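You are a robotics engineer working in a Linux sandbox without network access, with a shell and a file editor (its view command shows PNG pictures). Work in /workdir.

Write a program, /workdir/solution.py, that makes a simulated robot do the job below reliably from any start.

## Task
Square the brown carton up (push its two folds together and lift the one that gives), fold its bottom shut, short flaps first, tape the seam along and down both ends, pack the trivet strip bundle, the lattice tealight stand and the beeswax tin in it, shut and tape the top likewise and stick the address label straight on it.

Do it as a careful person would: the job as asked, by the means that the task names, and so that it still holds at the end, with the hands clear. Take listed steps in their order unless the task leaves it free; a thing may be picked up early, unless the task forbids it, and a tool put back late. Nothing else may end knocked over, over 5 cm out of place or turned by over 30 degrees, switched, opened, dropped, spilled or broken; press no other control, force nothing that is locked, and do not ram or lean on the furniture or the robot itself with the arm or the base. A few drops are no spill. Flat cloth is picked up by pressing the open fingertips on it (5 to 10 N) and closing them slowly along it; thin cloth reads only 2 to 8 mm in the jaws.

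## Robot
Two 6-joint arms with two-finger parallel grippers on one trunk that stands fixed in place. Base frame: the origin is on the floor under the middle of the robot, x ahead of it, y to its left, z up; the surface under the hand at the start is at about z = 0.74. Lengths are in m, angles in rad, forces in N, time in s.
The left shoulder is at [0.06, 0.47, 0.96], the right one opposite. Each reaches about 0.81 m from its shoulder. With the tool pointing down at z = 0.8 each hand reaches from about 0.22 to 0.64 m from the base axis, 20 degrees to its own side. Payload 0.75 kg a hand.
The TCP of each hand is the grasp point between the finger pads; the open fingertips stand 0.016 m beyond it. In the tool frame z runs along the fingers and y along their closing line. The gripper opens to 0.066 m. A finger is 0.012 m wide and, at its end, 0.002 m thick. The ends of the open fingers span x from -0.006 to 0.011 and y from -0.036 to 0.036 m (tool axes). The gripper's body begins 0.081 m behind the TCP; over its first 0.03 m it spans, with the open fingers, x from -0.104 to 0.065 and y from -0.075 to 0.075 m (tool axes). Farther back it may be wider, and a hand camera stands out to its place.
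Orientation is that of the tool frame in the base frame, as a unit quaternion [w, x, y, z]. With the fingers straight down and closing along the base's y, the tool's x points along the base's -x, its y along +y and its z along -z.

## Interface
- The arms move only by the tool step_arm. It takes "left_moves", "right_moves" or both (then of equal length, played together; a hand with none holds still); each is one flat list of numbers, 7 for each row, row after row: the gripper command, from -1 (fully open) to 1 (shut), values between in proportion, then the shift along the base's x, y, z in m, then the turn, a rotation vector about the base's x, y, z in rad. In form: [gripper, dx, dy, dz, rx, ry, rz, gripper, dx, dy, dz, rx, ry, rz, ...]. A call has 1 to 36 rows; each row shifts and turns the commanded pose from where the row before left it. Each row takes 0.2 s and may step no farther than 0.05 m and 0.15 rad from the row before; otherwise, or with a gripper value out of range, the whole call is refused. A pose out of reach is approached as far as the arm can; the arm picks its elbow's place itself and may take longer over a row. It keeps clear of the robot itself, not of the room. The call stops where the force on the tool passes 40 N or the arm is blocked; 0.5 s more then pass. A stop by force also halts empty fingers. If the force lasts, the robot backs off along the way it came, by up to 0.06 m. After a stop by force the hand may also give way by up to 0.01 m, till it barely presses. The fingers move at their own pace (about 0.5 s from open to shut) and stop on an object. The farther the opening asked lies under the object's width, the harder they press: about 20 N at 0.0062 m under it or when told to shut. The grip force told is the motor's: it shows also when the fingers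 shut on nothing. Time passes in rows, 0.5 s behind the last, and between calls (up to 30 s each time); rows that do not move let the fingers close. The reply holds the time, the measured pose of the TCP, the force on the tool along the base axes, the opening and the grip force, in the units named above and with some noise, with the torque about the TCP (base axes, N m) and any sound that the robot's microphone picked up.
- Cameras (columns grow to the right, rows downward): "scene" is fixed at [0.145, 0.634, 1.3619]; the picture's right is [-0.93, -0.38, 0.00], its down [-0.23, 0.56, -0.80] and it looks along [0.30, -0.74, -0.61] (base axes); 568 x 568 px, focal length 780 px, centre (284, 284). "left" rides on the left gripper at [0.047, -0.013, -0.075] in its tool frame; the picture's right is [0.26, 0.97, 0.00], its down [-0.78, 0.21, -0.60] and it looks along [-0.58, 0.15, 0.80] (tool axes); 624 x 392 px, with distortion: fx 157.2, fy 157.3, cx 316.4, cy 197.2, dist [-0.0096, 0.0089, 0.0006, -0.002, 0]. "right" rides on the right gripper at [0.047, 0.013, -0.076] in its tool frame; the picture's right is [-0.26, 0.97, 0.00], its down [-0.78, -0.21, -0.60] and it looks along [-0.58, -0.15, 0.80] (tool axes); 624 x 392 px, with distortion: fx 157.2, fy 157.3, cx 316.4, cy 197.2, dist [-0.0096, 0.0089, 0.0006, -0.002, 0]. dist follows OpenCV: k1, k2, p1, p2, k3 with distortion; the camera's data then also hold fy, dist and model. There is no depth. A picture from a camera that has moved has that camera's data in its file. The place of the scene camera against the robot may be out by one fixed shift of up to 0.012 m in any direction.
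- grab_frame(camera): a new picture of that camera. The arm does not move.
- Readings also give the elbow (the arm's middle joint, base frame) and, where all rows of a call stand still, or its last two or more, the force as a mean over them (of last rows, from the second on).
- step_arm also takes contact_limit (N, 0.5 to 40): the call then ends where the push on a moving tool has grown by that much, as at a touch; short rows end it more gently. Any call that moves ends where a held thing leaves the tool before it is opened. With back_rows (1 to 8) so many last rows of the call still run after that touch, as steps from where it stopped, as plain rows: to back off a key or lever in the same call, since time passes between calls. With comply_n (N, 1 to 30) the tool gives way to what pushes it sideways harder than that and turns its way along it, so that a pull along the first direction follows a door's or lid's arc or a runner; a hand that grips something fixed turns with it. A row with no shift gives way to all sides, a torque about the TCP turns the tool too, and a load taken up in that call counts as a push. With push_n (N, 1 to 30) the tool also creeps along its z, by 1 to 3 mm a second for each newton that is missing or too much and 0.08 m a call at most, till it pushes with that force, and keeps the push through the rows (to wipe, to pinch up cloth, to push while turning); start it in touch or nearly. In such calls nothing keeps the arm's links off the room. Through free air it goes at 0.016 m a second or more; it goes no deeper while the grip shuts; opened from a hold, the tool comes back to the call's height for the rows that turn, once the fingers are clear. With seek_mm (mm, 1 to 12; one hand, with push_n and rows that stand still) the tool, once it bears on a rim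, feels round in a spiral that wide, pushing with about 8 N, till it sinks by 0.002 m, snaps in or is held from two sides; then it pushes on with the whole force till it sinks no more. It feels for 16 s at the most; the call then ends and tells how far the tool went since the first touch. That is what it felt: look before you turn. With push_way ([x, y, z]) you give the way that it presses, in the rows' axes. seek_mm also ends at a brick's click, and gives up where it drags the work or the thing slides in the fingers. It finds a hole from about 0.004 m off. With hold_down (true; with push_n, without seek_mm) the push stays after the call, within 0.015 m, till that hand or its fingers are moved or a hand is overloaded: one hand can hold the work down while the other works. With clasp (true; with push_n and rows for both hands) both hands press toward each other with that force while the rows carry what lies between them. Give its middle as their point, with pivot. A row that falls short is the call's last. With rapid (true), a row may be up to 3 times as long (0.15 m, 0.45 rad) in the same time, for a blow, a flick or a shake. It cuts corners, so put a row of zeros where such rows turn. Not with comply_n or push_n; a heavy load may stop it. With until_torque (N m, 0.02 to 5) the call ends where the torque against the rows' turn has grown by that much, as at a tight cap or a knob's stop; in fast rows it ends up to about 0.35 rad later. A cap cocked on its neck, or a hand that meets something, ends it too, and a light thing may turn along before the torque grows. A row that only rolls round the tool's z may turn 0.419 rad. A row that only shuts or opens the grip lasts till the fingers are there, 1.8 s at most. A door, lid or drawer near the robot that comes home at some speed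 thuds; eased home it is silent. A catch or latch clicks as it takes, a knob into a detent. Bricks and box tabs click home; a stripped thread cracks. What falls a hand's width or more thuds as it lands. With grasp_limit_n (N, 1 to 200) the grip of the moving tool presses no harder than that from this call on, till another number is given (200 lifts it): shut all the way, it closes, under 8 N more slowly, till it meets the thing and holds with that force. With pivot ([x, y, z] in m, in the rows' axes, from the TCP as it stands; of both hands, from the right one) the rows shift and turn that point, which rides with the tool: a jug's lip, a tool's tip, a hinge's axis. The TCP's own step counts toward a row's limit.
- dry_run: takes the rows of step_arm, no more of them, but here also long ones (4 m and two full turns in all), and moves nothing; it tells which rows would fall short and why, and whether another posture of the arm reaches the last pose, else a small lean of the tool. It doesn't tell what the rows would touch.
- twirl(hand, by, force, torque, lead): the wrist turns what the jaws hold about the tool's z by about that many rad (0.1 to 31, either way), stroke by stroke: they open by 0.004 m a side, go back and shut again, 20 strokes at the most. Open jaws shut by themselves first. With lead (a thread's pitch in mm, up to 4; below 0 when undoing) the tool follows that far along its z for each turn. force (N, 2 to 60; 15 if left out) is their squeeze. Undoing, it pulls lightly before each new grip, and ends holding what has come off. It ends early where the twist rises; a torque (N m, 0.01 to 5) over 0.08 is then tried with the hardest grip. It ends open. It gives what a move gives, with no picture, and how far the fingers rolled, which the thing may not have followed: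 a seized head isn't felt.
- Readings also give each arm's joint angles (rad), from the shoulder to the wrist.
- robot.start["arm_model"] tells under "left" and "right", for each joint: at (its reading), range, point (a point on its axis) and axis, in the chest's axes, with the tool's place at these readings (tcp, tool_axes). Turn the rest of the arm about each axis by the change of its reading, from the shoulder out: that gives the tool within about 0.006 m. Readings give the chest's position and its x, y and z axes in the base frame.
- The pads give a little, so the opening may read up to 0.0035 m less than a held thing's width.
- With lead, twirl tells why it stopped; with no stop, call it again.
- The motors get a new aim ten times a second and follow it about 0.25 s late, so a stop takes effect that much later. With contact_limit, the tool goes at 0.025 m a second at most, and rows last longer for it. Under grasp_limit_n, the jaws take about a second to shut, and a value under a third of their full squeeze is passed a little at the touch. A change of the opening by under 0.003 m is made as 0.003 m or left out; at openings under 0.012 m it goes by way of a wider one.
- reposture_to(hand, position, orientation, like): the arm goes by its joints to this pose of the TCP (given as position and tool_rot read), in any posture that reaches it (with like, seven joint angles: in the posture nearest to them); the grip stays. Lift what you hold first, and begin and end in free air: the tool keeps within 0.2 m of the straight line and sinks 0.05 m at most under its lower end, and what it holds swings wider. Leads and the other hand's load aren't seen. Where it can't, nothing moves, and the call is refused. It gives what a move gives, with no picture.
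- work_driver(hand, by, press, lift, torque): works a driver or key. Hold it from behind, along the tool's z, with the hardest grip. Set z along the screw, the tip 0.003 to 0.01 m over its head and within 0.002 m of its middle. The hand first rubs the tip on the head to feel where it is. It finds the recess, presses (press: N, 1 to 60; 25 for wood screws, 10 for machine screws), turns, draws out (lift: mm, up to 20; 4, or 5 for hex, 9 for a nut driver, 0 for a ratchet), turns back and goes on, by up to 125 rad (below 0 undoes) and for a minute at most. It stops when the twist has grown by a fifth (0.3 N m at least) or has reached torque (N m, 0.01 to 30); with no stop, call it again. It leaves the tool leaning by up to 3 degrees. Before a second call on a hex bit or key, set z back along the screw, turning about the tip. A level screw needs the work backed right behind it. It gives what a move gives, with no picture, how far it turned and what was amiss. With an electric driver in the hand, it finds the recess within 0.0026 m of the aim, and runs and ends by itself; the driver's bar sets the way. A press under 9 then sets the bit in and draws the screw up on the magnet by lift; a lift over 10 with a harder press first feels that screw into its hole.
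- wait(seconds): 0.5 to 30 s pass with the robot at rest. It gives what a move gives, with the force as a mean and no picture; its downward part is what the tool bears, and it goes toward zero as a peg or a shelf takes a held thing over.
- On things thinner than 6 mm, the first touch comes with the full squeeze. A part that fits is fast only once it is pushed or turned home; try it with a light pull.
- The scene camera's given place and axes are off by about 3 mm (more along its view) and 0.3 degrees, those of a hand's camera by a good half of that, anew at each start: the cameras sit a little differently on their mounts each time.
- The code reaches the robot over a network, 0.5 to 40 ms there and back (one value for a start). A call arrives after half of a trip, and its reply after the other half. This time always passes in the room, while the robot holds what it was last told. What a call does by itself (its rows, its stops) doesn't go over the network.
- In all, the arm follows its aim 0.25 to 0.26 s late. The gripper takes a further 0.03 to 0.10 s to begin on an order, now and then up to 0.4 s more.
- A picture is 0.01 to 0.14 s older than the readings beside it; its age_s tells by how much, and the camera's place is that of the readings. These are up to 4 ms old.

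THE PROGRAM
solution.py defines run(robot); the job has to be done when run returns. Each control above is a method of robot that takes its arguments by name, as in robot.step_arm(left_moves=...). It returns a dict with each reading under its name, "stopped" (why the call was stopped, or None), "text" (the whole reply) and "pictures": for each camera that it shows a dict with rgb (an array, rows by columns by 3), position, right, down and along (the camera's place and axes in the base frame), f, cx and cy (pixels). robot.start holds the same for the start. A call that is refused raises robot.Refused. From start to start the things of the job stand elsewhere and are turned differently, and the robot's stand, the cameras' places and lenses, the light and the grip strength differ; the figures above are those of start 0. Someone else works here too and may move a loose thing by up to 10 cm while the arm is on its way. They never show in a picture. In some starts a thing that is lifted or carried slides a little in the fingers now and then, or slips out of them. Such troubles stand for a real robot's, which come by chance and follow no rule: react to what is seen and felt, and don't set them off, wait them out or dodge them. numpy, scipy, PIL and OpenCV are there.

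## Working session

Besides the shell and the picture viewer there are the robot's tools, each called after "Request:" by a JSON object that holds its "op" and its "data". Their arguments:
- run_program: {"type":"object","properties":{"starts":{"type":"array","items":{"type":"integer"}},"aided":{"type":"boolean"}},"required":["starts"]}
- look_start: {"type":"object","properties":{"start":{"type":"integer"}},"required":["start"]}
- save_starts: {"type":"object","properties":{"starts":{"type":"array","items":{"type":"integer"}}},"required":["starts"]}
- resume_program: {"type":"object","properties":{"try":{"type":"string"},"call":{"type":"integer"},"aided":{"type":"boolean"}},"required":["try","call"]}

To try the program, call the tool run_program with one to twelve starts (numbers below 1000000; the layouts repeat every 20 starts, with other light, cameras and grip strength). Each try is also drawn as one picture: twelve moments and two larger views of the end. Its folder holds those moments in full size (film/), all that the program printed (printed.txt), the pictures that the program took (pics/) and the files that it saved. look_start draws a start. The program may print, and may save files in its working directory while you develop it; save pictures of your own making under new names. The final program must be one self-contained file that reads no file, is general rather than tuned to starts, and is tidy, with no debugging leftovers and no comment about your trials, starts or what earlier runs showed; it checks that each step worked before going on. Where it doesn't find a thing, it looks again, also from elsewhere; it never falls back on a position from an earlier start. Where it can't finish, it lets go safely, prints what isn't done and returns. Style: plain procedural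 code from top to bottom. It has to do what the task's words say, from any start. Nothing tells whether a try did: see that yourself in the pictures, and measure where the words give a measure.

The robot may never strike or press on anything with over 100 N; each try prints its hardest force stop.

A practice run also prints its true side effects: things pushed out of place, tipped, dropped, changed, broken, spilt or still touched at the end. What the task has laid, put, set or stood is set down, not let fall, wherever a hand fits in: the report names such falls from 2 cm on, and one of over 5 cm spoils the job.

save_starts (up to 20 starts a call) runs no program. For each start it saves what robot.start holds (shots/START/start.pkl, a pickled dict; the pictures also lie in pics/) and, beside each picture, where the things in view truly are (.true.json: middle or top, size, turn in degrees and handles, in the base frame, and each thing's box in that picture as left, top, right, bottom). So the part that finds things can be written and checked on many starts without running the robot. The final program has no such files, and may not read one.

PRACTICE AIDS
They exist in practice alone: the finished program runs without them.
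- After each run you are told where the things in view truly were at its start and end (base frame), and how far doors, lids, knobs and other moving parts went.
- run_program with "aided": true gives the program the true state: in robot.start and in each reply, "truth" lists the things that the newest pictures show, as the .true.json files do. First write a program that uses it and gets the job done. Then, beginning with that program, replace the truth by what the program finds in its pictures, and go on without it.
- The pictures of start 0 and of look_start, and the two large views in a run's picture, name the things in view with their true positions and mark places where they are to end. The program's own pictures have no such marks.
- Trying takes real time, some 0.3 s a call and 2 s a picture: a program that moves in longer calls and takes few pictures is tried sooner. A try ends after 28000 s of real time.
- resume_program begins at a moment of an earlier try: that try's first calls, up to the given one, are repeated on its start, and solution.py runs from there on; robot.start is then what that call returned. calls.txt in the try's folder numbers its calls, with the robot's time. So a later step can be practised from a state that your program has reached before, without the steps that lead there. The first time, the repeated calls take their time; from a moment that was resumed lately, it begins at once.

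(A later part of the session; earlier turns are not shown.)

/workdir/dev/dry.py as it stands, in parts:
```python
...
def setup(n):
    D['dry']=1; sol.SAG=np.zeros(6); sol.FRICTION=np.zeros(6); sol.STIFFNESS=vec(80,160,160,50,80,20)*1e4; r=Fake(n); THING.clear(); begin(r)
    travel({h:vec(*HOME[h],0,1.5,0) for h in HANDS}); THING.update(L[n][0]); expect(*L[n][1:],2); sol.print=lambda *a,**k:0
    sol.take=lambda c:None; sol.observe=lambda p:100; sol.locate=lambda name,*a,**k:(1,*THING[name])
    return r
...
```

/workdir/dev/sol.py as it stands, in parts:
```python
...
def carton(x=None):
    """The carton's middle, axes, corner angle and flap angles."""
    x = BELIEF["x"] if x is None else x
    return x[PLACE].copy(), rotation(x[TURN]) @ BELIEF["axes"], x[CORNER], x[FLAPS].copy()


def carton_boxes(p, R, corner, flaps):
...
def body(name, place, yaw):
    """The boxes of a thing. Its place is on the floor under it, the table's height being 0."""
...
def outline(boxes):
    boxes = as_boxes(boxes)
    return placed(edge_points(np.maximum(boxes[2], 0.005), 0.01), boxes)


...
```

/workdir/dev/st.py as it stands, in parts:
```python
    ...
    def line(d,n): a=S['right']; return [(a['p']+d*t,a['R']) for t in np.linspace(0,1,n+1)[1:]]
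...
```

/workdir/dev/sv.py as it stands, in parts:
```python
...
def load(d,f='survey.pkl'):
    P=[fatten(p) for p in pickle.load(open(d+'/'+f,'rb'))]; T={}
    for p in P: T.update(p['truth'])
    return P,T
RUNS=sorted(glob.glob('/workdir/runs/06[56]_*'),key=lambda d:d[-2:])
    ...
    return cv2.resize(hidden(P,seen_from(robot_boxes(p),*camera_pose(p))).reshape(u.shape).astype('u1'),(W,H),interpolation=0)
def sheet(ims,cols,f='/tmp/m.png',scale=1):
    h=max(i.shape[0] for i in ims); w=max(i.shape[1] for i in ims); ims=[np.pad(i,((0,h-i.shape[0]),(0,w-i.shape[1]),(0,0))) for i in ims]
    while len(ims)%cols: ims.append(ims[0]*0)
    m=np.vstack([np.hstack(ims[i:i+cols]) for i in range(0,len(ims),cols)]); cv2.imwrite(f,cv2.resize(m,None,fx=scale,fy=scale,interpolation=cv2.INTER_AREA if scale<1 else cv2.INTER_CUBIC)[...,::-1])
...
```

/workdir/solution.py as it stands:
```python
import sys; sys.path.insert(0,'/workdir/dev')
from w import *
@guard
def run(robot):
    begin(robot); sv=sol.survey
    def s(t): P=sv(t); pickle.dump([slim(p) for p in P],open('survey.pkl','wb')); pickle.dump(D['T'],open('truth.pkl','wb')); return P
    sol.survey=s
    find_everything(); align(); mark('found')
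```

```bash
cd /workdir; cat dev/st.py; cat dev/lib2.py | head -120
```

```text
from box import *
def begin():
    rep('left',V(0.3,0.15,1.0),DOWN); rep('right',V(0.33,-0.35,1.0),DOWN)
def square():
    p,R,th,_=see('flat'); c=corners(th)@R.T+p; A,C=c[0]*[1,1,0],c[2]*[1,1,0]; u=unit(C-A); v=np.cross(Z,u)
    def tool(t): return rv(np.radians(t)*v)@frame(-Z,-v)
    RL,RR=tool(-38),tool(38)
    go(left=(tip(A-0.02*u+0.82*Z,RL),RL,1),right=(tip(C+0.025*u+0.82*Z,RR),RR,1)); sh()
    go(left=(tip(A-0.01*u+0.752*Z,RL),),right=(tip(C+0.015*u+0.752*Z,RR),),step=0.02); sh()
    go(left=(tip(A-0.01*u+0.732*Z,RL),),right=(tip(C+0.015*u+0.732*Z,RR),),step=0.005,free=False); sh()
    zl,zr=meas('left')[0][2],meas('right')[0][2]
    pl=S['left']['p'].copy(); pl[2]=zl; pr=S['right']['p'].copy(); pr[2]=zr+0.0065
    go(left=(pl+0.002*Z,),right=(pr,)); sh()
    pl=pl+0.006*u; pr=pr-0.014*u
    go(left=(pl,),right=(pr,),step=0.005); sh(); settle('left','right',tol=0.0007,mask=(.3,.3,1)); sh(); print(zl,zr,meas('left')[0][2]-zl,meas('right')[0][2]-zr)
    pr=pr-0.008*u
    go(left=(pl,None,None,2*u),right=(pr,None,None,-2*u),step=0.003); print(meas('left')[0][2]-zl,meas('right')[0][2]-zr)
    go(left=(pl,None,None,10*u),right=(pr,None,None,-10*u)); print(meas('left')[0][2]-zl,meas('right')[0][2]-zr)
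    for F in (12,17,22):
        go(left=(pl,None,None,F*u),right=(pr+0.012*Z,None,None,-F*u),step=0.004,still=2); sh(tag=F)
        th=see('lift')[2]
        if th>4: break
    mark('cracked')
    pl,_=meas('left'); pr,_=meas('right'); a0=np.radians(th)
    def arc(a): a=np.radians(a); return pr+0.14*((np.cos(a)-np.cos(a0))*u+(np.sin(a)-np.sin(a0))*Z)
    for a,F in ((12,10),(20,7),(35,5),(50,4),(65,3),(80,3)):
        if a<=th: continue
        w=unit(arc(a)-pl)
        go(left=(pl,RL,None,F*w-4*Z),right=(arc(a),RR,None,-F*w),step=0.008); sh()
        see(a)
    mark('eighty')
    go(right=(arc(88),RR,None,-1*u-3*Z),step=0.008); see(88)
    go(left=(pl-0.03*u+0.03*Z,)); go(left=(pl-0.12*u+0.2*Z,)); see('away')
    for a in (100,115,125,135):
        go(right=(arc(a),RR,None,-1*u-3*Z),step=0.008); sh('right'); see(a)
    for a in (120,105,90,75):
        go(right=(arc(a)+0.015*Z,),step=0.012,free=False)
    go(right=(S['right']['p']+0.05*u+0.05*Z,),step=0.02); see('rel')
    mark('square')
def grip(w): return 1-2*w/0.066
def onwall(c,n,w,al,cam=1):
    """open fingertips at c on a wall with inward normal n, the tool leaning toward w by al deg, camera on the side of w"""
    a=np.radians(al); R=frame(np.cos(a)*n-np.sin(a)*w,cam*(np.sin(a)*n+np.cos(a)*w))
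    return c-R@V(np.clip(0.0025+cam*al*0.001,-0.006,0.011),0,0.016),R
def side(h,c,u,psi,al,back=0,off=0):
    """camera-down reference; off shifts along the finger line"""
    n=-u if h=='left' else u; Q=rv(np.radians(psi)*u)
    return onwall(c-n*(0.1085+back)+off*Q@np.cross(Z,u),n,-Q@Z,-al)
def stand(to=(0.33,-0.15),zc=0.86,F=7):
    p,R,th,_=see('before'); u=unit(R[:,0]*[1,1,0]); u=u*np.sign(u[1]); sg={'left':-1,'right':1}; g=grip(0.05); off=0.022
    p=p+u*0.0735/np.tan(np.radians(th)); p[2]=0.8135; back={h:0 for h in HANDS}
    def at(c,u,psi,al,F=0,b=0,**kw): return go(*[side(h,c,u,psi,al,b+back[h],off)+(g,F*sg[h]*u) for h in HANDS],**kw)
    for h in HANDS: rep(h,*side(h,p+0.12*Z,u,90,0,0.05,off),like=(*S[h]['q'][:3],*((-2,1,1.5) if h=='left' else (1.5,1,-2))))
    at(p+0.1*Z,u,90,0,b=0.045); at(p,u,90,0,b=0.04); mark('beside')
    for b in (0.02,0.01,0.0,-0.005,-0.01): at(p,u,90,0,b=b,step=0.005,free=False); sh(); q=see(b); print('      X',q[1][:,0])
    for h in HANDS: back[h]=b-(meas(h)[0]-S[h]['p'])@u*sg[h]
    print(back); at(p,u,90,0,F); sh(); see('clasped')
    up=V(p[0],p[1],0.9); at(up,u,90,0,F,step=0.02); sh(); see('up')
    paths={h:[] for h in HANDS}; end=V(to[0],to[1],0.9)
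    for t in np.linspace(0,1,16)[1:]:
        ut=unit(u+t*(Y-u))
        for h in HANDS: paths[h].append(side(h,up+t*(end-up),ut,90+90*t,-20*t,back[h],off)+(g,F*ut*sg[h]))
    play(paths); sh(); see('turned')
    c=V(to[0],to[1],zc)
    at(c,Y,180,-20,F,step=0.01); sh(); see('down')
    at(c,Y,180,-20,b=0.03,step=0.01,free=False); see('free')
    mark('stood')
def hinge(st,name):
    """middle of a flap's hinge, its outward normal and the way along which it stands open"""
    p,R,th,ang=st; m=parts(th,{})['%s %s flap'%name]; up=R@unit(m['centre']-m['pivot']); return p+R@m['pivot'],np.cross(up,R@m['axis']),up
def truth(name,cams=('right','scene','left')):
    if RB[0] is None: return None
    for c in cams:
        pic(c)
        for t in S['truth']:
            if t['name']==name: return t
def gun_in_hand(tag=''):
    g=truth('red tape gun',('scene','right','left'))
    if g is None: h,c=V(-.007,0,.022),V(.023,.018,.11)
    else:
        p,R=meas('right'); h,c=[R.T@(np.array(v)-p) for v in (g['handles'][0],g['centre'])]
    ax=unit((c-h)*[1,0,1]); tw=np.arctan2((c-h)[1],np.hypot((c-h)[0],(c-h)[2]))-np.arctan2(.018,.093); G=rv(tw*np.cross(ax,Y))@np.column_stack([ax,Y,np.cross(ax,Y)])
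    S['gun']=h+G@V(.235,-.0335,0),np.column_stack([ax,Y,np.cross(ax,Y)])
    print('   gun',tag,'h',h.round(3),'angle %.0f twist %.0f'%(np.degrees(np.arctan2(ax[0],ax[2])),np.degrees(tw)),'roller',S['gun'][0].round(3),'at',(meas('right')[0]+meas('right')[1]@S['gun'][0]).round(3))
def gun_at(c,u,lean):
    """roller's middle at c, travel along u, handle leaning toward u"""
    a=np.radians(lean); x=-np.cos(a)*Z-np.sin(a)*u; y=np.sin(a)*Z-np.cos(a)*u
    R=np.column_stack([x,y,np.cross(x,y)])@S['gun'][1].T
    return c-R@S['gun'][0],R
def take_gun():
    g=truth('red tape gun') or {'handles':[[.36,-.57,.769]],'yaw':7}; print(g)
    Q=Rz(g['yaw']); G=np.array(g['handles'][0])+Q@V(-.008,0,0); R=Q@Ry(-20)@DOWN
    rep('right',G+0.12*Z,R); go(right=(G+0.06*Z,R,-0.5)); go(right=(G,),step=0.02); settle('right'); sh('right')
    go(right=(None,None,1),still=3)
    go(right=(G+V(0.03,0,0.15),),step=0.015); go(right=(G+V(0.05,0,0.32),Q@Ry(-15)@DOWN),step=0.015,still=3); gun_in_hand()
    return G,R
def roller(tag,R=None):
    gun_in_hand(); q,R,_,_=see(tag)
    if RB[0]:
        m=meas('right'); d=m[0]+m[1]@S['gun'][0]-q; print('      roller X %.4f Y %.4f Z %.4f'%(d@R[:,0],d@R[:,1],d[2]),'F',np.round(S['r']['right_force']),'e',((m[0]-S['right']['p'])*1000).round(0))
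def axes(st):
    p,R,_,_=st; u=unit(R[:,0]*[1,1,0]); u=-u*np.sign(u[1]); return p+0.0523*Z,u,np.cross(Z,u)
def hold(top,u,x,up,F=0,gap=0.056):
    T=frame(-Z+u,Z); return top+x*u+up*Z-T@V(-0.006,0,0.016),T,grip(gap),-F*Z
def half():
    top,u,v=axes(see('half')); e=top+0.1085*u
    def at(c,lean,tag,step=0.02,**kw): go(right=gun_at(c,u,lean)+(1,),step=step,**kw); roller(tag)
    def line(d,n): a=S['right']; return [(a['p']+d*t,a['R']) for t in np.linspace(0,1,n+1)[1:]]
    at(top-0.015*u+0.05*Z,25,'over'); at(top-0.015*u+0.03*Z,25,'above'); go(right=gun_at(top-0.015*u+0.011*Z,u,25)+(1,-3*Z),step=0.008,free=False)
    push('right',[],-Z,8,still=8); roller('on')
    for d in (0.06,0.055):
        push('right',line(d*u,12),-Z,8); roller('roll'); pic('left')
    at(e+0.01*u+0.035*Z,30,'off',free=False); resync('right',Z)
    def brace(b): return onwall(top-(0.1085+b)*u-0.025*Z,u,Z,25)+(grip(0.056),)
    go(left=hold(top,u,-0.075,0.02),free=False); go(left=hold(top,u,-0.14,0.02)); go(left=brace(0.025)); go(left=brace(-0.002),step=0.008,free=False); see('braced')
    at(e+0.035*u+0.01*Z,60,'round'); at(e+0.03*u-0.008*Z,90,'round'); at(e+0.016*u-0.006*Z,90,'near')
    push('right',[],-u,8,still=10); roller('wall')
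    push('right',line(-0.05*Z,12),-u,8); roller('down'); mark('down')
    at(e+0.04*u-0.04*Z,80,'off',free=False); resync('right',u); at(e+0.15*u-0.02*Z,45,'off'); at(e+0.19*u-0.05*Z,10,'look'); pic('right')
    go(left=brace(0.04),free=False); go(left=(S['left']['p']+0.1*Z,))
def put_gun(G,yaw):
    Q=Rz(yaw); d=Q@X; R=Q@Ry(-20)@DOWN; L=S['gun'][0][2]+0.01; head=G*[1,1,0]+0.252*d+0.755*Z
    def at(e): e=np.radians(e); return head+L*(np.sin(e)*Z-np.cos(e)*d)+0.014*Z*np.cos(e),R
    go(right=(at(68)[0]+0.08*Z,R),step=0.03); gun_in_hand(); go(right=at(68),step=0.015,free=False); gun_in_hand()
    for e in (55,40,25,10,0): go(right=at(e),step=0.015,free=False); gun_in_hand(e)
    go(right=(None,None,grip(0.05)),still=2); go(right=(S['right']['p']+0.08*Z,),step=0.02); print(truth('red tape gun'))
def lean(az,a,cam=1):
    d=Rz(az)@X; return frame(-np.cos(np.radians(a))*Z-np.sin(np.radians(a))*d,-cam*d)
def turn(to):
    for half,a in ((0.0735,0.075),(0.1085,0.045)):
        p,R,_,_=see('turn'); yaw=np.degrees(np.arctan2(R[1,0],R[0,0])); z=p[2]+0.0523-0.025
        n0=180+(yaw+(90 if half<0.1 else 0)+90)%180-90
        T={'left':lean(135,35),'right':lean(-70,25)}
        def at(t,b=0,up=0):
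            m=p+t*(to-p); m[2]=z+up; Q=Rz(n0+t*(90-n0))
            return [(tip(m+s*Q@V(half+0.005+b,-a,0),T[h]),T[h],1,O) for s,h in zip((1,-1),HANDS)]
        if half<0.1:
            for h,q in zip(HANDS,at(0,0.03,up=0.07)): rep(h,*q[:2],like=(*S[h]['q'][:3],0,1,0))
        go(*at(0,0.03,up=0.07)); go(*at(0,0.025)); go(*at(0),step=0.01); see('held'); sh()
        play(dict(zip(HANDS,zip(*[at(t) for t in np.linspace(0,1,19)[1:]])))); see('turned'); sh()
        go(*at(1,0.03),step=0.015); go(*at(1,0.03,up=0.07))
def flip(to=(0.33,-0.11),F=7):
    p,R,th,_=see('before'); u=unit(R[:,0]*[1,1,0]); u=u*np.sign(u[1]); sg={'left':-1,'right':1}; g=grip(0.056); back={h:0 for h in HANDS}
    c0=p-0.02*Z; up=V(to[0],to[1],0.895); c1=V(to[0],to[1],0.74+0.0523+0.02)
    def pose(h,c,u,psi,al,b=0,F=0): return side(h,c,u,psi,al,b+back[h])+(g,F*sg[h]*u)
    def at(c,u,psi,al,F=0,b=0,**kw): return go(*[pose(h,c,u,psi,al,b,F) for h in HANDS],**kw)
    def arc(h): return [pose(h,up,unit(u+t*(Y-u)),195-180*t,-10*np.cos(np.pi*t),0,F) for t in np.linspace(0,1,28)]
    for h in HANDS:
        first=pose(h,c0+0.08*Z,u,195,-10,0.04); _,q=choose(h,{0:[first]+arc(h)+[pose(h,c1,Y,15,10)]}); rep(h,*first[:2],like=q)
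    at(c0+0.08*Z,u,195,-10,b=0.04); at(c0,u,195,-10,b=0.035); at(c0,u,195,-10,b=-0.01,step=0.006,free=False)
    for h in HANDS: back[h]=-0.01-(meas(h)[0]-S[h]['p'])@u*sg[h]
    print(back); at(c0,u,195,-10,F); see('clasped')
    at(c0*[1,1,0]+0.9*Z,u,195,-10,F,step=0.015); at(up,u,195,-10,F,step=0.015); see('up')
    A={h:arc(h) for h in HANDS}
    for i in (0,7,14,21): play({h:v[i:i+7] for h,v in A.items()}); see(i)
    at(c1,Y,15,10,F,step=0.01); see('down')
    at(c1,Y,15,10,b=0.03,step=0.01,free=False); see('free'); at(c1+0.15*Z,Y,15,10,b=0.05)
def flapway(st,name,b,r,x=0,side=1):
    """point on the outer (side=1) or inner face of a flap at angle b, r from its hinge; and that face's normal"""
    m,out,up=hinge(st,name); out=out*np.sign(out@(m-st[0])); b=np.radians(b); d=up*np.cos(b)-out*np.sin(b); n=side*(out*np.cos(b)+up*np.sin(b))
    return m+r*d+x*np.cross(up,out)+0.002*n,n
def sides(st,end):
    """near/far long flap and left/right short flap"""
    L=sorted(('front','back'),key=lambda n:hinge(st,(n,end))[0][0]); s=sorted(('left','right'),key=lambda n:-hinge(st,(n,end))[0][1])
    return [(n,end) for n in L],[(n,end) for n in s]
def splay():
    st=see('splay'); p=st[0]; _,u,v=axes(st); L,_=sides(st,'top'); T={'left':frame(-Z+0.5*u,Z),'right':frame(-Z-0.5*u,Z)}
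    def at(b,r,up=0,off=0,F=0):
        o=[]
        for h,n,s in zip(HANDS,L,(-1,1)):
            c,nn=flapway(st,n,b,r,side=-1); o.append((tip(c+s*0.04*u+up*Z+(0.004+off)*nn,T[h]),T[h],1,-F*nn))
        return o
    for h,q in zip(HANDS,at(0,0.05,0.08,0.02)): rep(h,*q[:2],like=(*S[h]['q'][:3],0,1,0))
    go(*at(0,0.05,0.06,0.02)); go(*at(0,0.05,0,0.02),step=0.02); see('in')
    for b,F in ((0,1),(-20,4),(-40,5),(-60,5),(-80,5)):
        go(*at(b,0.05,F=F),step=0.01,free=False); see(b); fs()
    go(*at(-30,0.05,0.03),free=False); go(*at(-30,0.05,0.1)); see('rel')
def slant(yaw,a,cam=1):
    """fingers closing across the heading yaw, wrist leaning back by a"""
    d=Rz(yaw)@X; return frame(-np.cos(np.radians(a))*Z+np.sin(np.radians(a))*d,cam*d)
import numpy as np, cv2, pickle, os
from scipy.spatial.transform import Rotation as Rot
np.set_printoptions(precision=4, suppress=True, linewidth=170)
HANDS=('left','right')
class Abort(Exception): pass
def q2R(q): return Rot.from_quat([q[1],q[2],q[3],q[0]]).as_matrix()
def R2q(R):
    x,y,z,w=Rot.from_matrix(R).as_quat(); return [float(w),float(x),float(y),float(z)]
def rv(v): return cv2.Rodrigues(np.asarray(v,float))[0]
def lg(R): return Rot.from_matrix(R).as_rotvec()
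def Rx(a): return rv([np.radians(a),0,0])
def Ry(a): return rv([0,np.radians(a),0])
def Rz(a): return rv([0,0,np.radians(a)])
def V(*a): return np.array(a,float)
def unit(v): return np.asarray(v,float)/np.linalg.norm(v)
def frame(z,x):
    z=unit(z); y=unit(np.cross(z,x)); return np.column_stack([np.cross(y,z),y,z])
DOWN=np.diag([-1.,1.,-1.])
SH={'left':V(.06,.47,.96),'right':V(.06,-.47,.96)}
SG={'left':V(-1,1,1,-1,1,-1),'right':V(1,1,1,1,1,1)}
LO=V(-3.054,-1.815,0.035,-3.054,-1.8326,-3.054); HI=V(3.054,1.2217,3.1066,3.054,2.199,3.054)
def chain(h,q):
    R=np.eye(3); p=SH[h].copy(); P=[];A=[]
    for a,ax,off in zip(q,(2,1,1,2,1,2),((0,0,0),(.0595,0,.3),(0,0,.2),(0,0,.1),(0,0,.1),(0,0,.1))):
        P.append(p);A.append(R[:,ax]); R=R@rv(np.eye(3)[ax]*a); p=p+R@off
    return p,R,np.array(P),np.array(A)
def fk(h,q): return chain(h,q)[:2]
def jac(h,q):
    p,R,P,A=chain(h,q); return np.vstack([np.cross(A,p-P).T,A.T])
def ik(h,p,R,near):
    w=p-0.2*R[:,2]-SH[h]; q1=np.arctan2(w[1],w[0]); r=np.hypot(w[0],w[1]); d=np.hypot(r,w[2])
    l1=np.hypot(.0595,.3); b=np.arctan2(.0595,.3); c=(d*d-l1*l1-.09)/(.6*l1)
    if abs(c)>1: return None
    e=np.arccos(c); q2=np.arctan2(r,w[2])-np.arctan2(.3*np.sin(e),l1+.3*np.cos(e))-b; q3=e+b
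    M=(rv([0,0,q1])@rv([0,q2+q3,0])).T@R
    best=None
    for s in (1,-1):
        q=V(q1,q2,q3,np.arctan2(s*M[1,2],s*M[0,2]),s*np.arccos(np.clip(M[2,2],-1,1)),np.arctan2(s*M[2,1],-s*M[2,0]))
        q=near+(q-near+np.pi)%(2*np.pi)-np.pi
        if best is None or np.abs(q-near).sum()<np.abs(best-near).sum(): best=q
    return best
X,Y,Z=np.eye(3); O=np.zeros(3)
KP=V(80,160,160,50,80,20); FR=V(.006,.0095,.008,.004,.003,.005)
S={}; LOG=[]; RB=[None]
def joints(h): return S[h]['q'] if RB[0] is None else np.array(S['r'][h+'_joint angles'])[[0,1,3,4,5,6]]*SG[h]
def meas(h):
    if RB[0] is None: return S[h]['p'],S[h]['R']
    r=S['r']; return np.array(r[h+'_position']),q2R(r[h+'_tool_rot'])
def mq(h):
    q=joints(h); p,R=meas(h); pf,Rf=fk(h,q); J=jac(h,q)[:3]
    return q+J.T@np.linalg.solve(J@J.T+1e-3*np.eye(3),p-pf)
def init(robot,state=None):
    RB[0]=robot
    if state: S.update(state); return
    r=robot.start; S['r']={k:v for k,v in r.items() if k not in('pictures','truth')}; S['n']=0
    for h in HANDS:
        p,R=meas(h); S[h]={'p':p,'R':R,'g':-1.0,'F':O,'q':joints(h),'cmd':(p,R),'s':np.zeros(6),'bias':V(0,-.016,-.008,0,0,0)}
def snap():
    with open('states.pkl','ab') as f: pickle.dump(S,f)
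def restore(robot,run,n):
    import glob
    with open(glob.glob(f'/workdir/runs/{run:03d}_*')[0]+'/states.pkl','rb') as f:
        while True:
            try: s=pickle.load(f)
            except EOFError: break
            if s['n']==n: got=s
    init(robot,got)
def call(name,**kw):
    if RB[0] is None:
        S['n']+=1; return {'text':'','stopped':None,'dry':1,'pictures':{'scene':0,'left':0,'right':0}}
    S['n']+=1
    r=getattr(RB[0],name)(**kw)
    for k in r:
        if k=='heard' and r[k] and S.get('loud'): print('   SOUND',S['n'],k,r[k])
    if 'left_position' in r: S['r']={k:v for k,v in r.items() if k not in('pictures','truth')}
    snap()
    return r
def mark(name):
    if RB[0] is not None: snap()
    print('MARK',name,'call',S['n'],'t',S['r']['time_s'])
def quiet():
    if RB[0] is None: return
    snap(); pickle.dump(LOG,open('log.pkl','wb')); print('.\n'*3+' '*3000)
def pic(cam='scene'):
    r=call('grab_frame',camera=cam); S['truth']=r.get('truth'); return r['pictures'][cam]
def tip(p,R): return np.array(p)-0.016*R[:,2]
def blend(a,b,t): return a[0]+t*(b[0]-a[0]),rv(t*lg(b[1]@a[1].T))@a[1]
def send(seq,**kw):
    """seq: hand -> list of (p,R,g) commanded poses"""
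    rows={h:[] for h in seq}; last={h:S[h]['cmd'] for h in seq}
    for i in range(len(next(iter(seq.values())))):
        n=int(max(max(np.linalg.norm(v[i][0]-last[h][0])/0.049,np.linalg.norm(lg(v[i][1]@last[h][1].T))/0.148) for h,v in seq.items()))+1
        for h,v in seq.items():
            rows[h]+=[(*blend(last[h],v[i],(k+1)/n),v[i][2]) for k in range(n)]; last[h]=v[i]
    for i in range(0,len(next(iter(rows.values()))),36):
        args={}
        for h,v in rows.items():
            w=[S[h]['cmd']]+v[i:i+36]; S[h]['cmd']=w[-1][:2]
            args[h+'_moves']=[float(x) for a,b in zip(w,w[1:]) for x in (b[2],*(b[0]-a[0]),*lg(b[1]@a[1].T))]
        r=call('step_arm',**args,**kw)
        for l in r['text'].split('\n'):
            if 'out of reach' in l:
                print('   SHORT',S['n'],l[:12],l[55:200]); h=l.split()[0]
                if not r['stopped']: raise Abort('short')
        if r['stopped']:
            print('   STOP',S['n'],r['stopped'][:90],'|',r['text'][-60:])
            for h in seq:
                p,R=meas(h); S[h].update(p=p,R=R,q=joints(h),cmd=(p,R),F=O,s=np.zeros(6))
            break
    return r
def play(paths,free=True,**kw):
    """paths: hand -> list of (p,R,g,F) wanted poses"""
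    n=max(len(v) for v in paths.values()); seq={}; q0={h:mq(h) for h in paths}
    for h,v in paths.items():
        a=S[h]; seq[h]=[]
        for p,R,g,F in list(v)+[v[-1]]*(n-len(v)):
            q=ik(h,p,R,a['q'])
            if q is None: raise Abort(f'{h} out of reach {p} {R[:,2]}')
            if q[4]*a['q'][4]<0 or (q<LO).any() or (q>HI).any(): raise Abort(f'LIMIT {h} {p.round(3)} {q.round(2)}')
            a['s']=np.clip(a['s']+(q-a['q'])/0.002,-1,1); a.update(p=p,R=R,g=g,F=F,q=q)
```

View /workdir/start0/pics/000_scene.png

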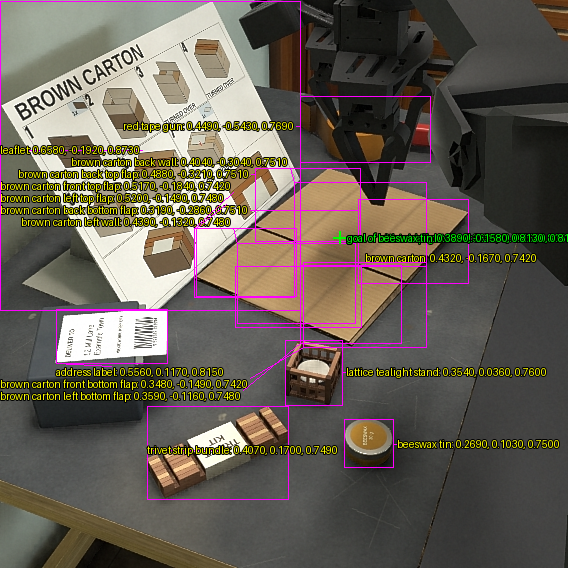

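```bash
cd /workdir; for n in 036 040 045 046 047; do echo "=== $n"; cat runs/${n}_*/solution.py; done; sed -n 120,200p dev/lib2.py
```

```text
=== 036
import sys; sys.path.insert(0,'/workdir/dev')
from st import *
@guard
def run(robot):
    restore(robot,33,89)
    p,R,th,_=see('before'); c=corners(th)@R.T+p
    def pose(h,a,back=0,r=0.05,lean=22,skew=35,gap=0.032,push=0.004):
        s=1 if h=='left' else -1; u=s*R[:,0]; v=-R[:,1]; k=np.radians(skew); d=u*np.cos(k)+v*np.sin(k); a=np.radians(a)
        m=c[0 if h=='left' else 1]-0.0035*u+(push-0.0035)*v+0.047*Z+r*(np.sin(a)*u+np.cos(a)*Z)+gap/2*(v*np.cos(k)+u*np.sin(k))-back*d
        return onwall(m,d,Z,90-lean)+(grip(gap),)
    go(*[(S[h]['p']+0.1*Z+0.03*Y*s,) for h,s in zip(HANDS,(1,-1))])
    for h in HANDS: rep(h,*pose(h,0,0.06)[:2],like=(*S[h]['q'][:3],0,1,0))
    sh()
    for b in (0.02,0.01,0): go(*[pose(h,0,b) for h in HANDS],step=0.008,free=False); see(b)
    for a in (10,20,30,45,60,75,90):
        go(*[pose(h,a) for h in HANDS],step=0.008,free=False); see(a)
    sh()
    mark('ninety')
    for a in (75,60,45,30): go(*[pose(h,a) for h in HANDS],step=0.008,free=False)
    see('rel'); go(*[pose(h,20,0.05) for h in HANDS],step=0.008,free=False); see('rel')
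    mark('short')
=== 040
import sys; sys.path.insert(0,'/workdir/dev')
from st import *
@guard
def run(robot):
    restore(robot,38,142)
    st=see('before'); p,R,th,_=st
    def pose(h,a,r=0.04,lean=15,up=0):
        c,out,_=hinge(st,(h,'bottom')); a=np.radians(a)
        T=frame(-Z*np.cos(np.radians(lean))-out*np.sin(np.radians(lean)),-out-1.2*R[:,1])
        return tip(c+r*(-np.sin(a)*out+np.cos(a)*Z)+up*Z,T),T,1
    def release():
        for a in (110,80,50): go(*[pose(h,a,up=0.01) for h in HANDS],step=0.01,free=False)
        see('rel')
    def press():
        for a in (80,100,120,140): go(*[pose(h,a,up=0.003) for h in HANDS],step=0.01,free=False)
        see('down')
    release()
    for i in range(2): press(); release()
    for k in (1,3):
        press()
        for i in range(k): call('wait',seconds=30)
        sh(); release()
    go(*[pose(h,40,up=0.08) for h in HANDS]); see('up')
    mark('short')
=== 045
import sys; sys.path.insert(0,'/workdir/dev')
from st import *
@guard
def run(robot):
    restore(robot,40,189)
    st=see('before'); p,R,th,_=st; u=R[:,0]
    H={}
    for h in HANDS:
        c,out,_=hinge(st,('front' if h=='left' else 'back','bottom')); H[h]=c-u*((c-p)@u),out
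    def pose(h,a,r=0.05,back=0,up=0):
        c,out=H[h]; a=np.radians(a); s=1 if h=='left' else -1
        z=unit(-Z+0.7*s*u-0.45*out); T=frame(z,Z)
        n=np.cos(a)*out+np.sin(a)*Z
        return tip(c+r*(-np.sin(a)*out+np.cos(a)*Z)+(back+0.006)*n+up*Z,T),T,1
    def angle(h):
        c,out=H[h]; p,T=meas(h); d=p+0.016*T[:,2]-c; return np.degrees(np.arctan2(-d@out,d[2]))+7
    for h in HANDS: rep(h,*pose(h,0,back=0.03,up=0.07)[:2],like=(*S[h]['q'][:3],0,1,0))
    go(*[pose(h,0,back=0.025) for h in HANDS]); settle(*HANDS); sh()
    a=-8
    for i in range(30):
        a=min(a+8,np.mean([angle(h) for h in HANDS])+10,98) if i else 0
        track(*[pose(h,a) for h in HANDS],step=0.008,limit=12); an=see('%.0f'%a)[3]; fs()
        if a==98: break
    mark('down')
    call('wait',seconds=25); see('waited')
    go(*[pose(h,80,up=0.01) for h in HANDS],step=0.01,free=False); see('rel')
    go(*[pose(h,40,up=0.02) for h in HANDS],step=0.01,free=False); see('rel')
    go(*[pose(h,40,up=0.06) for h in HANDS]); see('up')
    mark('long')
=== 046
import sys; sys.path.insert(0,'/workdir/dev')
from st import *
@guard
def run(robot):
    restore(robot,40,189); st=state(S['T']); p,R,th,_=st; u=R[:,0]
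    restore(robot,45,218)
    H={}
    for h in HANDS:
        c,out,_=hinge(st,('front' if h=='left' else 'back','bottom')); H[h]=c-u*((c-p)@u),out
    def pose(h,a,r=0.05,back=0,up=0,F=0):
        c,out=H[h]; a=np.radians(a); s=1 if h=='left' else -1
        z=unit(-Z+0.7*s*u-0.45*out); T=frame(z,Z)
        n=np.cos(a)*out+np.sin(a)*Z
        return tip(c+r*(-np.sin(a)*out+np.cos(a)*Z)+(back+0.006)*n+up*Z,T),T,1,-F*n
    for a,F in ((62,4),(75,4),(88,5),(96,6)):
        go(*[pose(h,a,F=F,r=0.045) for h in HANDS],step=0.01,free=False); see(a); fs()
    mark('down')
    call('wait',seconds=25); see('waited')
    go(*[pose(h,80,up=0.005) for h in HANDS],step=0.01,free=False); see('rel')
    go(*[pose(h,40,up=0.01) for h in HANDS],step=0.01,free=False); see('rel')
    go(*[pose(h,40,up=0.06) for h in HANDS]); see('up')
    mark('long')
=== 047
import sys; sys.path.insert(0,'/workdir/dev')
from st import *
@guard
def run(robot):
    restore(robot,46,234); st=see('start'); p,R,th,_=st; u=R[:,0]; top=p+0.0523*Z
    rep('right',V(0.36,-0.5,1.0),Ry(-20)@DOWN,like=(0,0,2,0,1,0))
    take_gun()
    def hold(x,up,F=0): 
        c,T=onwall(top+x*u+up*Z,-Z,-u,45); return c,T@Rz(0),grip(0.05),-F*Z
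    T=frame(-Z+u,Z)
    def hold(x,up,F=0): return top+x*u+up*Z-T@V(-0.006,0,0.016),T,grip(0.05),-F*Z
    rep('left',*hold(-0.075,0.07)[:2]); go(left=hold(-0.075,0.055)); settle('left')
    for up,F in ((0.035,1),(0.02,5),(0.01,7),(-0.002,10)): go(left=hold(-0.075,up,F),step=0.01,free=False); see(up); fs()
    go(right=gun_at(top+0.3*u+0.07*Z,u,15),step=0.02); go(right=gun_at(top+0.02*u+0.06*Z,u,30),step=0.02); gun_in_hand(); sh()
    mark('ready')
    go(right=gun_at(top+0.0*u+0.03*Z,u,30),step=0.02); settle('right'); gun_in_hand(); see('above')
    go(right=gun_at(top+0.0*u+0.011*Z,u,30)+(1,-5*Z),step=0.005,free=False); gun_in_hand(); see('on'); fs()
    for x in (0.03,0.06,0.09):
        go(right=gun_at(top+x*u+0.011*Z,u,30)+(1,-5*Z),step=0.008,free=False); gun_in_hand(); see(x); fs(); pic('left')
    mark('rolled')
            a['s']=np.clip(a['s']+(q-a['q'])/0.002,-1,1); a.update(p=p,R=R,g=g,F=F,q=q)
            a['qc']=q+a['bias']+FR*a['s']+jac(h,q).T@np.r_[F,np.cross(R@a.get('at',O),F)]/KP
            seq[h].append((*fk(h,a['qc']),g))
    r=send(seq,**kw)
    for h in paths:
        a=S[h]; q=mq(h); LOG.append((h,a['q'],q,q0[h],a['s'],a['bias'],a['F'],free))
        if free and not r['stopped'] and not a['F'].any():
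            a['bias']=a['bias']+0.5*np.clip(a['q']-q,-.02,.02)*(np.abs(q-q0[h])>0.004)
    return r
def go(left=None,right=None,step=0.04,turn=0.13,still=0,**kw):
    d={}; n=1
    for h,t in zip(HANDS,(left,right)):
        if t is None: continue
        a=S[h]; t=list(t)+[None]*4
        d[h]=(a['p'] if t[0] is None else np.array(t[0],float),a['R'] if t[1] is None else t[1],a['g'] if t[2] is None else t[2],O if t[3] is None else np.array(t[3],float))
        n=max(n,int(np.ceil(np.linalg.norm(d[h][0]-a['p'])/step)),int(np.ceil(np.linalg.norm(lg(d[h][1]@a['R'].T))/turn)),int(np.ceil(np.linalg.norm(d[h][3]-a['F'])/5)))
    ts=[min(i/n,1) for i in range(1,n+1+still)]
    return play({h:[(*blend((S[h]['p'],S[h]['R']),e,t),e[2],S[h]['F']+t*(e[3]-S[h]['F'])) for t in ts] for h,e in d.items()},**kw)
def settle(*hs,tol=0.001,n=3,mask=(1,1,1)):
    for i in range(n):
        seq={}
        for h in hs:
            a=S[h]; e=(a['p']-meas(h)[0])*mask
            if np.abs(e).max()<tol: continue
            J=jac(h,a['q'])[:3,:3]; d=np.r_[J.T@np.linalg.solve(J@J.T+1e-3*np.eye(3),e),0,0,0]; on=np.abs(d)>0.001
            s=np.where(on,np.sign(d),a['s']); a['qc']=a['qc']+on*d+0.85*FR*(s-a['s']); a['bias']=a['bias']+on*d-0.15*FR*(s-a['s']); a['s']=s
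            seq[h]=[(*fk(h,a['qc']),a['g'])]
        if not seq: break
        send(seq)
def rep(h,p,R,like=None):
    a=S[h]; q=ik(h,np.array(p),R,a['q'] if like is None else np.array(like,float))
    if q is None: raise Abort(f'{h} out of reach {p} {R[:,2]}')
    q=(q+np.pi)%(2*np.pi)-np.pi; w=q*SG[h]
    a.update(p=np.array(p,float),R=R,cmd=(np.array(p,float),R),s=np.sign(q-a['q']),q=q,qc=q,F=O)
    return call('reposture_to',hand=h,position=[float(x) for x in p],orientation=R2q(R),like=[float(x) for x in (*w[:2],0,*w[2:])])
def sh(*hs,tag=''):
    for h in hs or HANDS:
        if RB[0] is None: print('  ',tag,h[0],S[h]['p'].round(3),'q',S[h]['q'].round(1)); continue
        r=S['r']; p,R=meas(h)
        print('  ',tag,h[0],p.round(3),'e',((p-S[h]['p'])*1000).round(0),np.degrees(lg(R@S[h]['R'].T)).round(0),'F',np.round(r[h+'_force']),'gap',r[h+'_finger_gap'],'q',joints(h).round(1))
def lookat(h,target,campos,up):
    d=unit(np.array(target)-campos); R=frame(d,up)@Ry(8); return np.array(campos)-R@V(0.047,-0.013 if h=='left' else 0.013,-0.075),R
def gun(T):
    g=T.get('red tape gun')
    if not g: return print('   no gun')
    p,R=meas('right'); print('   gun',g['centre'],g['yaw'],g['tilt'],'h',g['handles'][0],'in tool: h',(R.T@(np.array(g['handles'][0])-p)).round(3),'c',(R.T@(np.array(g['centre'])-p)).round(3))

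def guard(f):
    def run(robot):
        try: f(robot)
        except Abort as e:
            import traceback; print('ABORT',e,[t.lineno for t in traceback.extract_tb(e.__traceback__)])
        quiet()
    return run
def stiffness(h):
    J=jac(h,S[h]['q'])[:3]; return np.linalg.inv(J/KP@J.T)
def track(left=None,right=None,limit=10,gain=0.8,**kw):
    """go, pushing with what the last step showed to be needed"""
    t={}
    for h,v in zip(HANDS,(left,right)):
        if v is None: continue
        F=S[h]['F']+gain*stiffness(h)@(S[h]['p']-meas(h)[0]); F=F*min(1,limit/max(np.linalg.norm(F),1e-9))
        t[h]=(list(v)+[None]*3)[:3]+[F]
    return go(**t,free=False,**kw)
def fs(tag=''):
    print('    ',tag,*['%s F%s e%s'%(h[0],S[h]['F'].round(1),((meas(h)[0]-S[h]['p'])*1000).round(0)) for h in HANDS])
def push(h,poses,way,F,still=0,**kw):
    """rows through the given poses while the robot keeps a push; the creep is taken into the wanted pose"""
    a=S[h]; start=(a['p'],a['R']); last=start; rows=[]
    for p,R in [last]*still+list(poses):
        rows+=[a['g'],*(p-last[0]),*lg(R@last[1].T)]; last=p,R
    r=call('step_arm',**{h+'_moves':[float(x) for x in rows]},push_n=F,push_way=[float(x) for x in way],**kw)
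    e=meas(h)[0]-last[0] if RB[0] else O; creep=way*(e@way); k=1/(way@np.linalg.inv(stiffness(h))@way)
    a['cmd']=(a['cmd'][0]+last[0]-start[0]+creep+way*(F/k-a['F']@way/k),last[1]@start[1].T@a['cmd'][1])
    a.update(p=last[0]+creep,R=last[1],F=F*way); a['q']=ik(h,a['p'],a['R'],a['q'])
    print('   push',S['n'],r['stopped'],'e',(e*1000).round(0),'k %.0f'%k,r.get('heard'))
    return r
def resync(h,way):
    a=S[h]; e=way*((meas(h)[0]-a['p'])@way); a['cmd']=(a['cmd'][0]+e,a['cmd'][1]); print('   resync',(e*1000).round(0))
def margin(h,poses,near):
    """least distance to a joint limit along the poses, and the first posture"""
```

```bash
cd /workdir; cat > /tmp/lay.py <<'E'
import sys; sys.path.insert(0,'/workdir/dev')
from dry import *
import cv2
S=420
tiles=[]
for n in range(20):
    setup(n)
    im=np.full((int(0.7*S),int(1.25*S),3),255,np.uint8)
    def px(p): return (int((0.42-p[1])*S),int((0.8-p[0])*S))
    for name in THING:
        for b in body(name,*THING[name]):
            pts=outline([b]); hull=cv2.convexHull(np.array([px(p) for p in pts])); cv2.polylines(im,[hull],True,{'trivet':(0,80,160),'stand':(0,0,0),'tin':(0,200,220),'label':(200,0,0),'leaflet':(120,120,120),'gun':(0,0,255)}[name],1)
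    pts=outline(list(zip(*carton_boxes(*carton())))); cv2.polylines(im,[cv2.convexHull(np.array([px(p) for p in pts]))],True,(40,120,200),1)
    cv2.line(im,px((0.175,0.6)),px((0.175,-0.9)),(0,0,0),1); cv2.circle(im,px((0.32,-0.17)),int(0.131*S),(0,200,0),1)
    cv2.line(im,px((0.1,0)),px((0.8,0)),(220,220,220),1)
    cv2.putText(im,str(n),(5,20),0,0.7,(0,0,0),2); im[-1]=0; im[:,-1]=0
    tiles.append(im)
cv2.imwrite('/tmp/m.png',np.vstack([np.hstack(tiles[i:i+4]) for i in range(0,20,4)]))
E
python3 /tmp/lay.py
```

```text
(no output)
```

View /tmp/m.png

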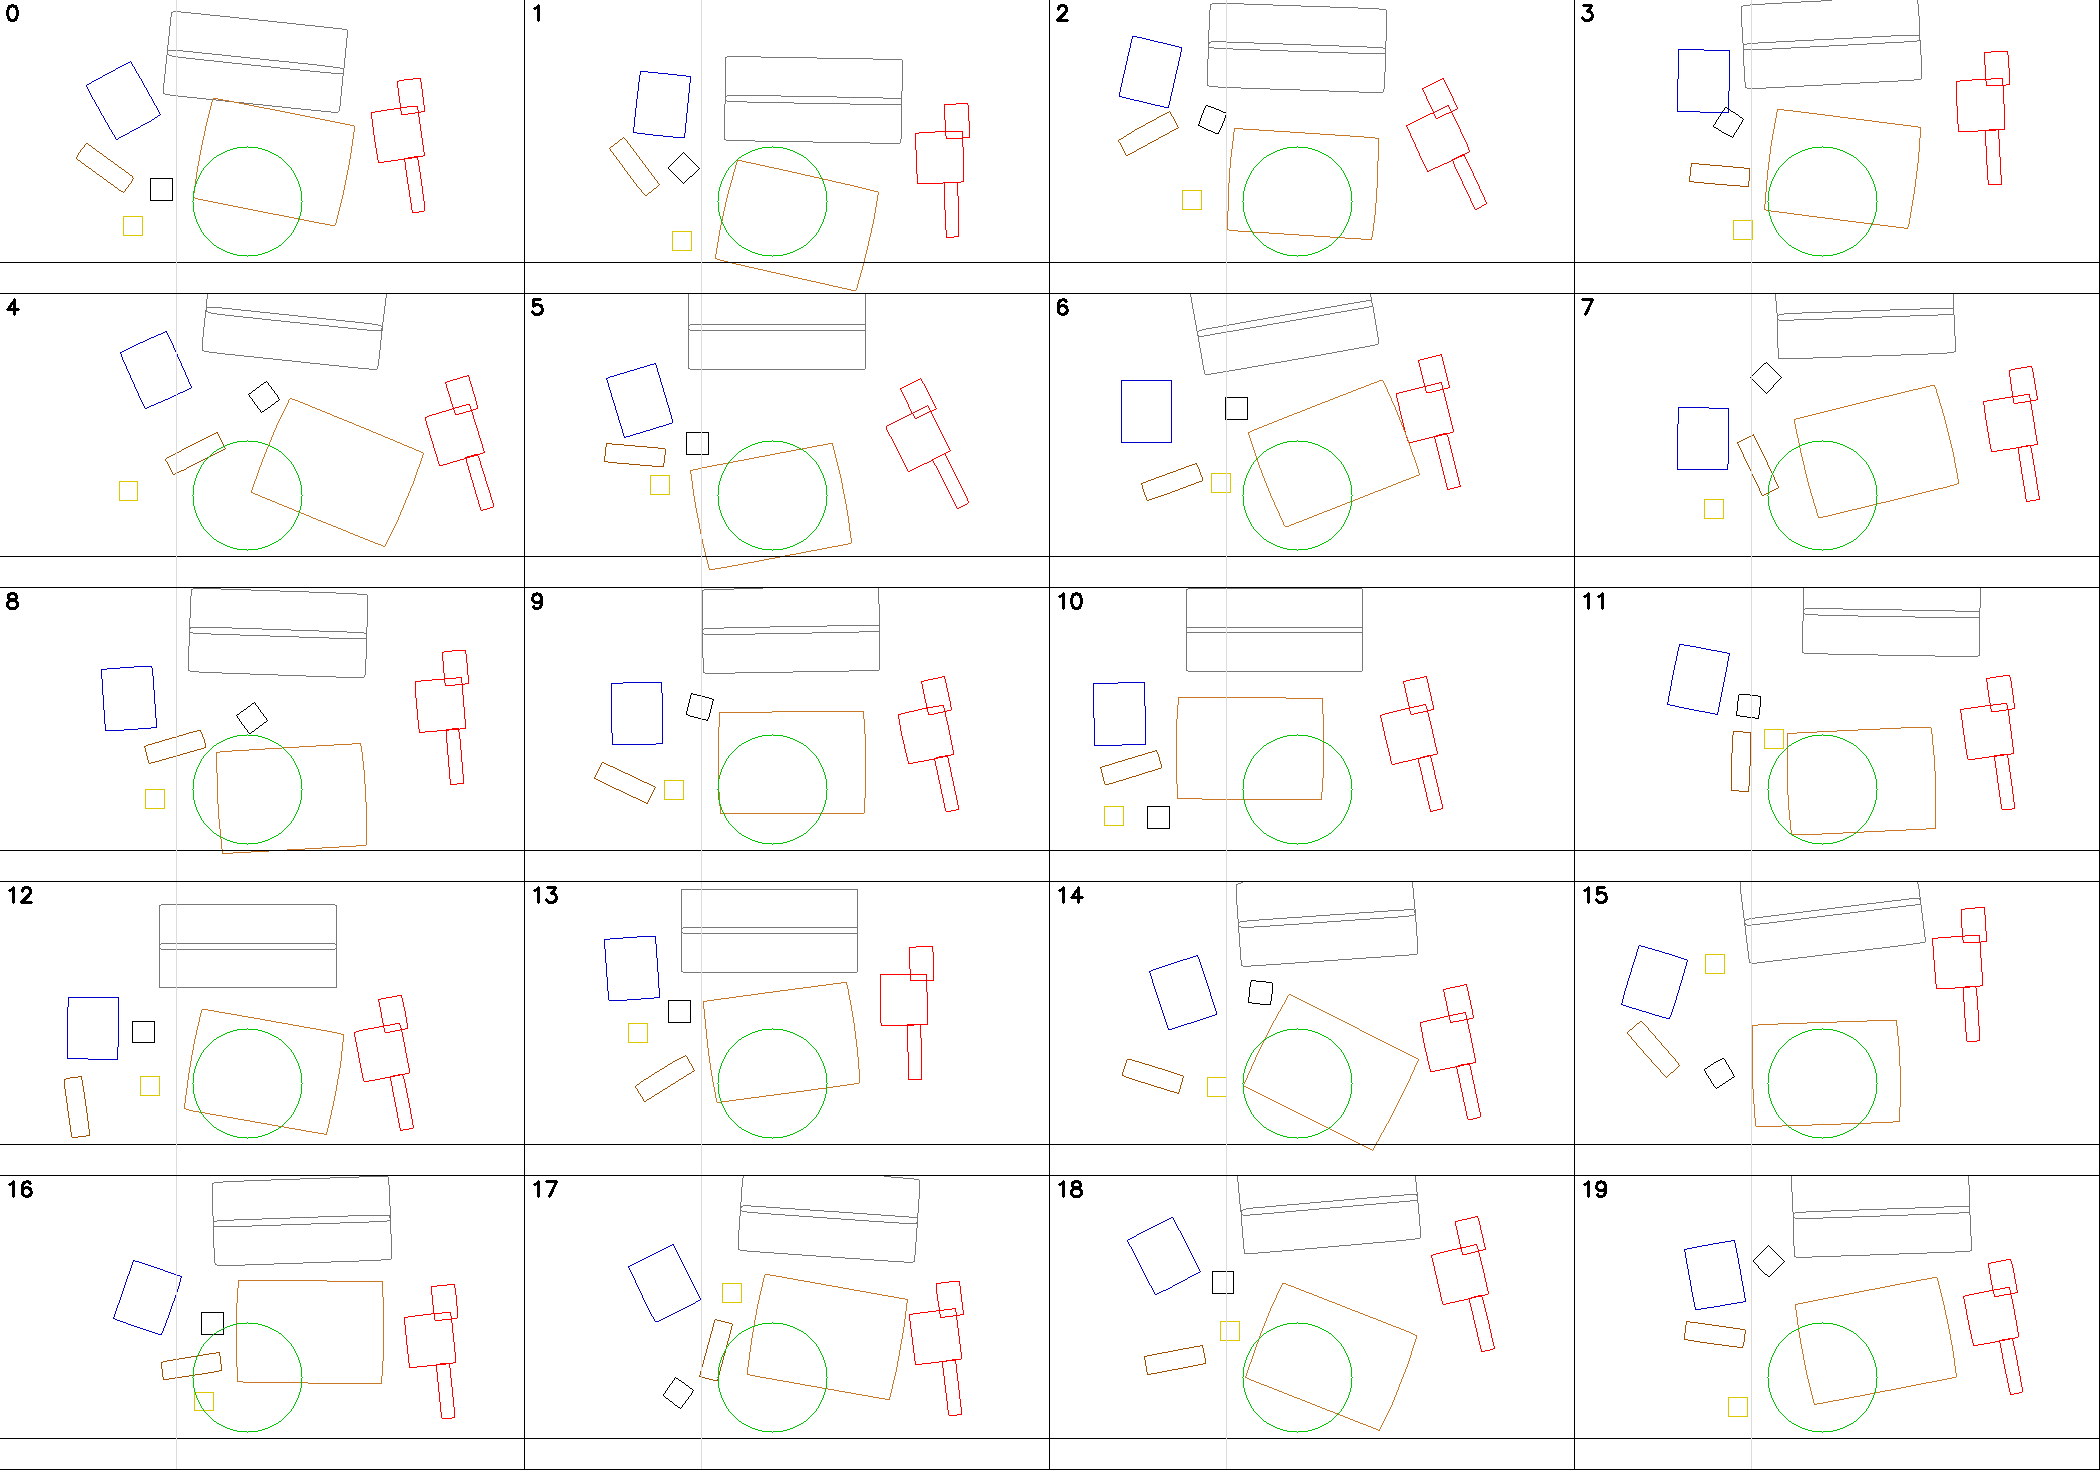

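```bash
cd /workdir; cat dev/sv.py; cat > /tmp/mo.py <<'E'
import sys; sys.path.insert(0,'/workdir/dev')
from sv import *
tiles=[]
for n in (13,16,17,4,12,15,7,8,1):
    P,T=load(RUNS[n]) if 0 else (None,None)
E
ls runs | tail -22 | paste -sd' '
```

```text
import sys; sys.path.insert(0,'/workdir/dev')
from w import *
class Fake:
    def __init__(s,p): s.p=p
    def grab_frame(s,camera): p=s.p; return {'pictures':{camera:dict(rgb=p['rgb'],position=p['place'],right=p['axes'][:,0],down=p['axes'][:,1],along=p['axes'][:,2],f=p['focal'][0],fy=p['focal'][1],cx=p['centre'][0],cy=p['centre'][1],dist=p['lens'])}}
def fatten(p):
    keep=dict(LINK); rj,op=sol.read_joints,sol.opening; sol.read_joints=lambda h:p['joints'][h]; sol.opening=lambda h:p['gaps'][h]; LINK['robot']=Fake(p); c=sol.call; sol.call=lambda n,**k:LINK['robot'].grab_frame(**k)
    import w; q=w._take(p['name']); sol.read_joints,sol.opening,sol.call=rj,op,c; LINK.update(keep); return {**p,**q}
def load(d,f='survey.pkl'):
    P=[fatten(p) for p in pickle.load(open(d+'/'+f,'rb'))]; T={}
    for p in P: T.update(p['truth'])
    return P,T
RUNS=sorted(glob.glob('/workdir/runs/06[56]_*'),key=lambda d:d[-2:])
def reset(): BELIEF.update(x=np.zeros(45),P=np.zeros((45,45)),axes=np.eye(3))
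def robot_mask(p):
    H,W=p['rgb'].shape[:2]; u,v=np.meshgrid(np.arange(0,W,2),np.arange(0,H,2)); P=np.stack([(u-p['centre'][0])/p['focal'][0],(v-p['centre'][1])/p['focal'][1],1+0*u],-1).reshape(-1,3)*2
    return cv2.resize(hidden(P,seen_from(robot_boxes(p),*camera_pose(p))).reshape(u.shape).astype('u1'),(W,H),interpolation=0)
def sheet(ims,cols,f='/tmp/m.png',scale=1):
    h=max(i.shape[0] for i in ims); w=max(i.shape[1] for i in ims); ims=[np.pad(i,((0,h-i.shape[0]),(0,w-i.shape[1]),(0,0))) for i in ims]
    while len(ims)%cols: ims.append(ims[0]*0)
    m=np.vstack([np.hstack(ims[i:i+cols]) for i in range(0,len(ims),cols)]); cv2.imwrite(f,cv2.resize(m,None,fx=scale,fy=scale,interpolation=cv2.INTER_AREA if scale<1 else cv2.INTER_CUBIC)[...,::-1])
if __name__=='__main__':
    reset(); P,T=load(RUNS[3]); ims=[]
    for p in P:
        if p['name']=='scene': continue
        im=p['rgb'].copy(); cv2.drawContours(im,cv2.findContours(robot_mask(p),1,1)[0],-1,(0,255,0)); ims.append(im)
    sheet(ims,3)
064_start2 064_start9 065_start20 065_start21 065_start23 065_start24 065_start26 065_start27 065_start28 065_start30 065_start31 065_start34 065_start36 065_start37 066_start22 066_start25 066_start29 066_start32 066_start33 066_start35 066_start38 066_start39
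```

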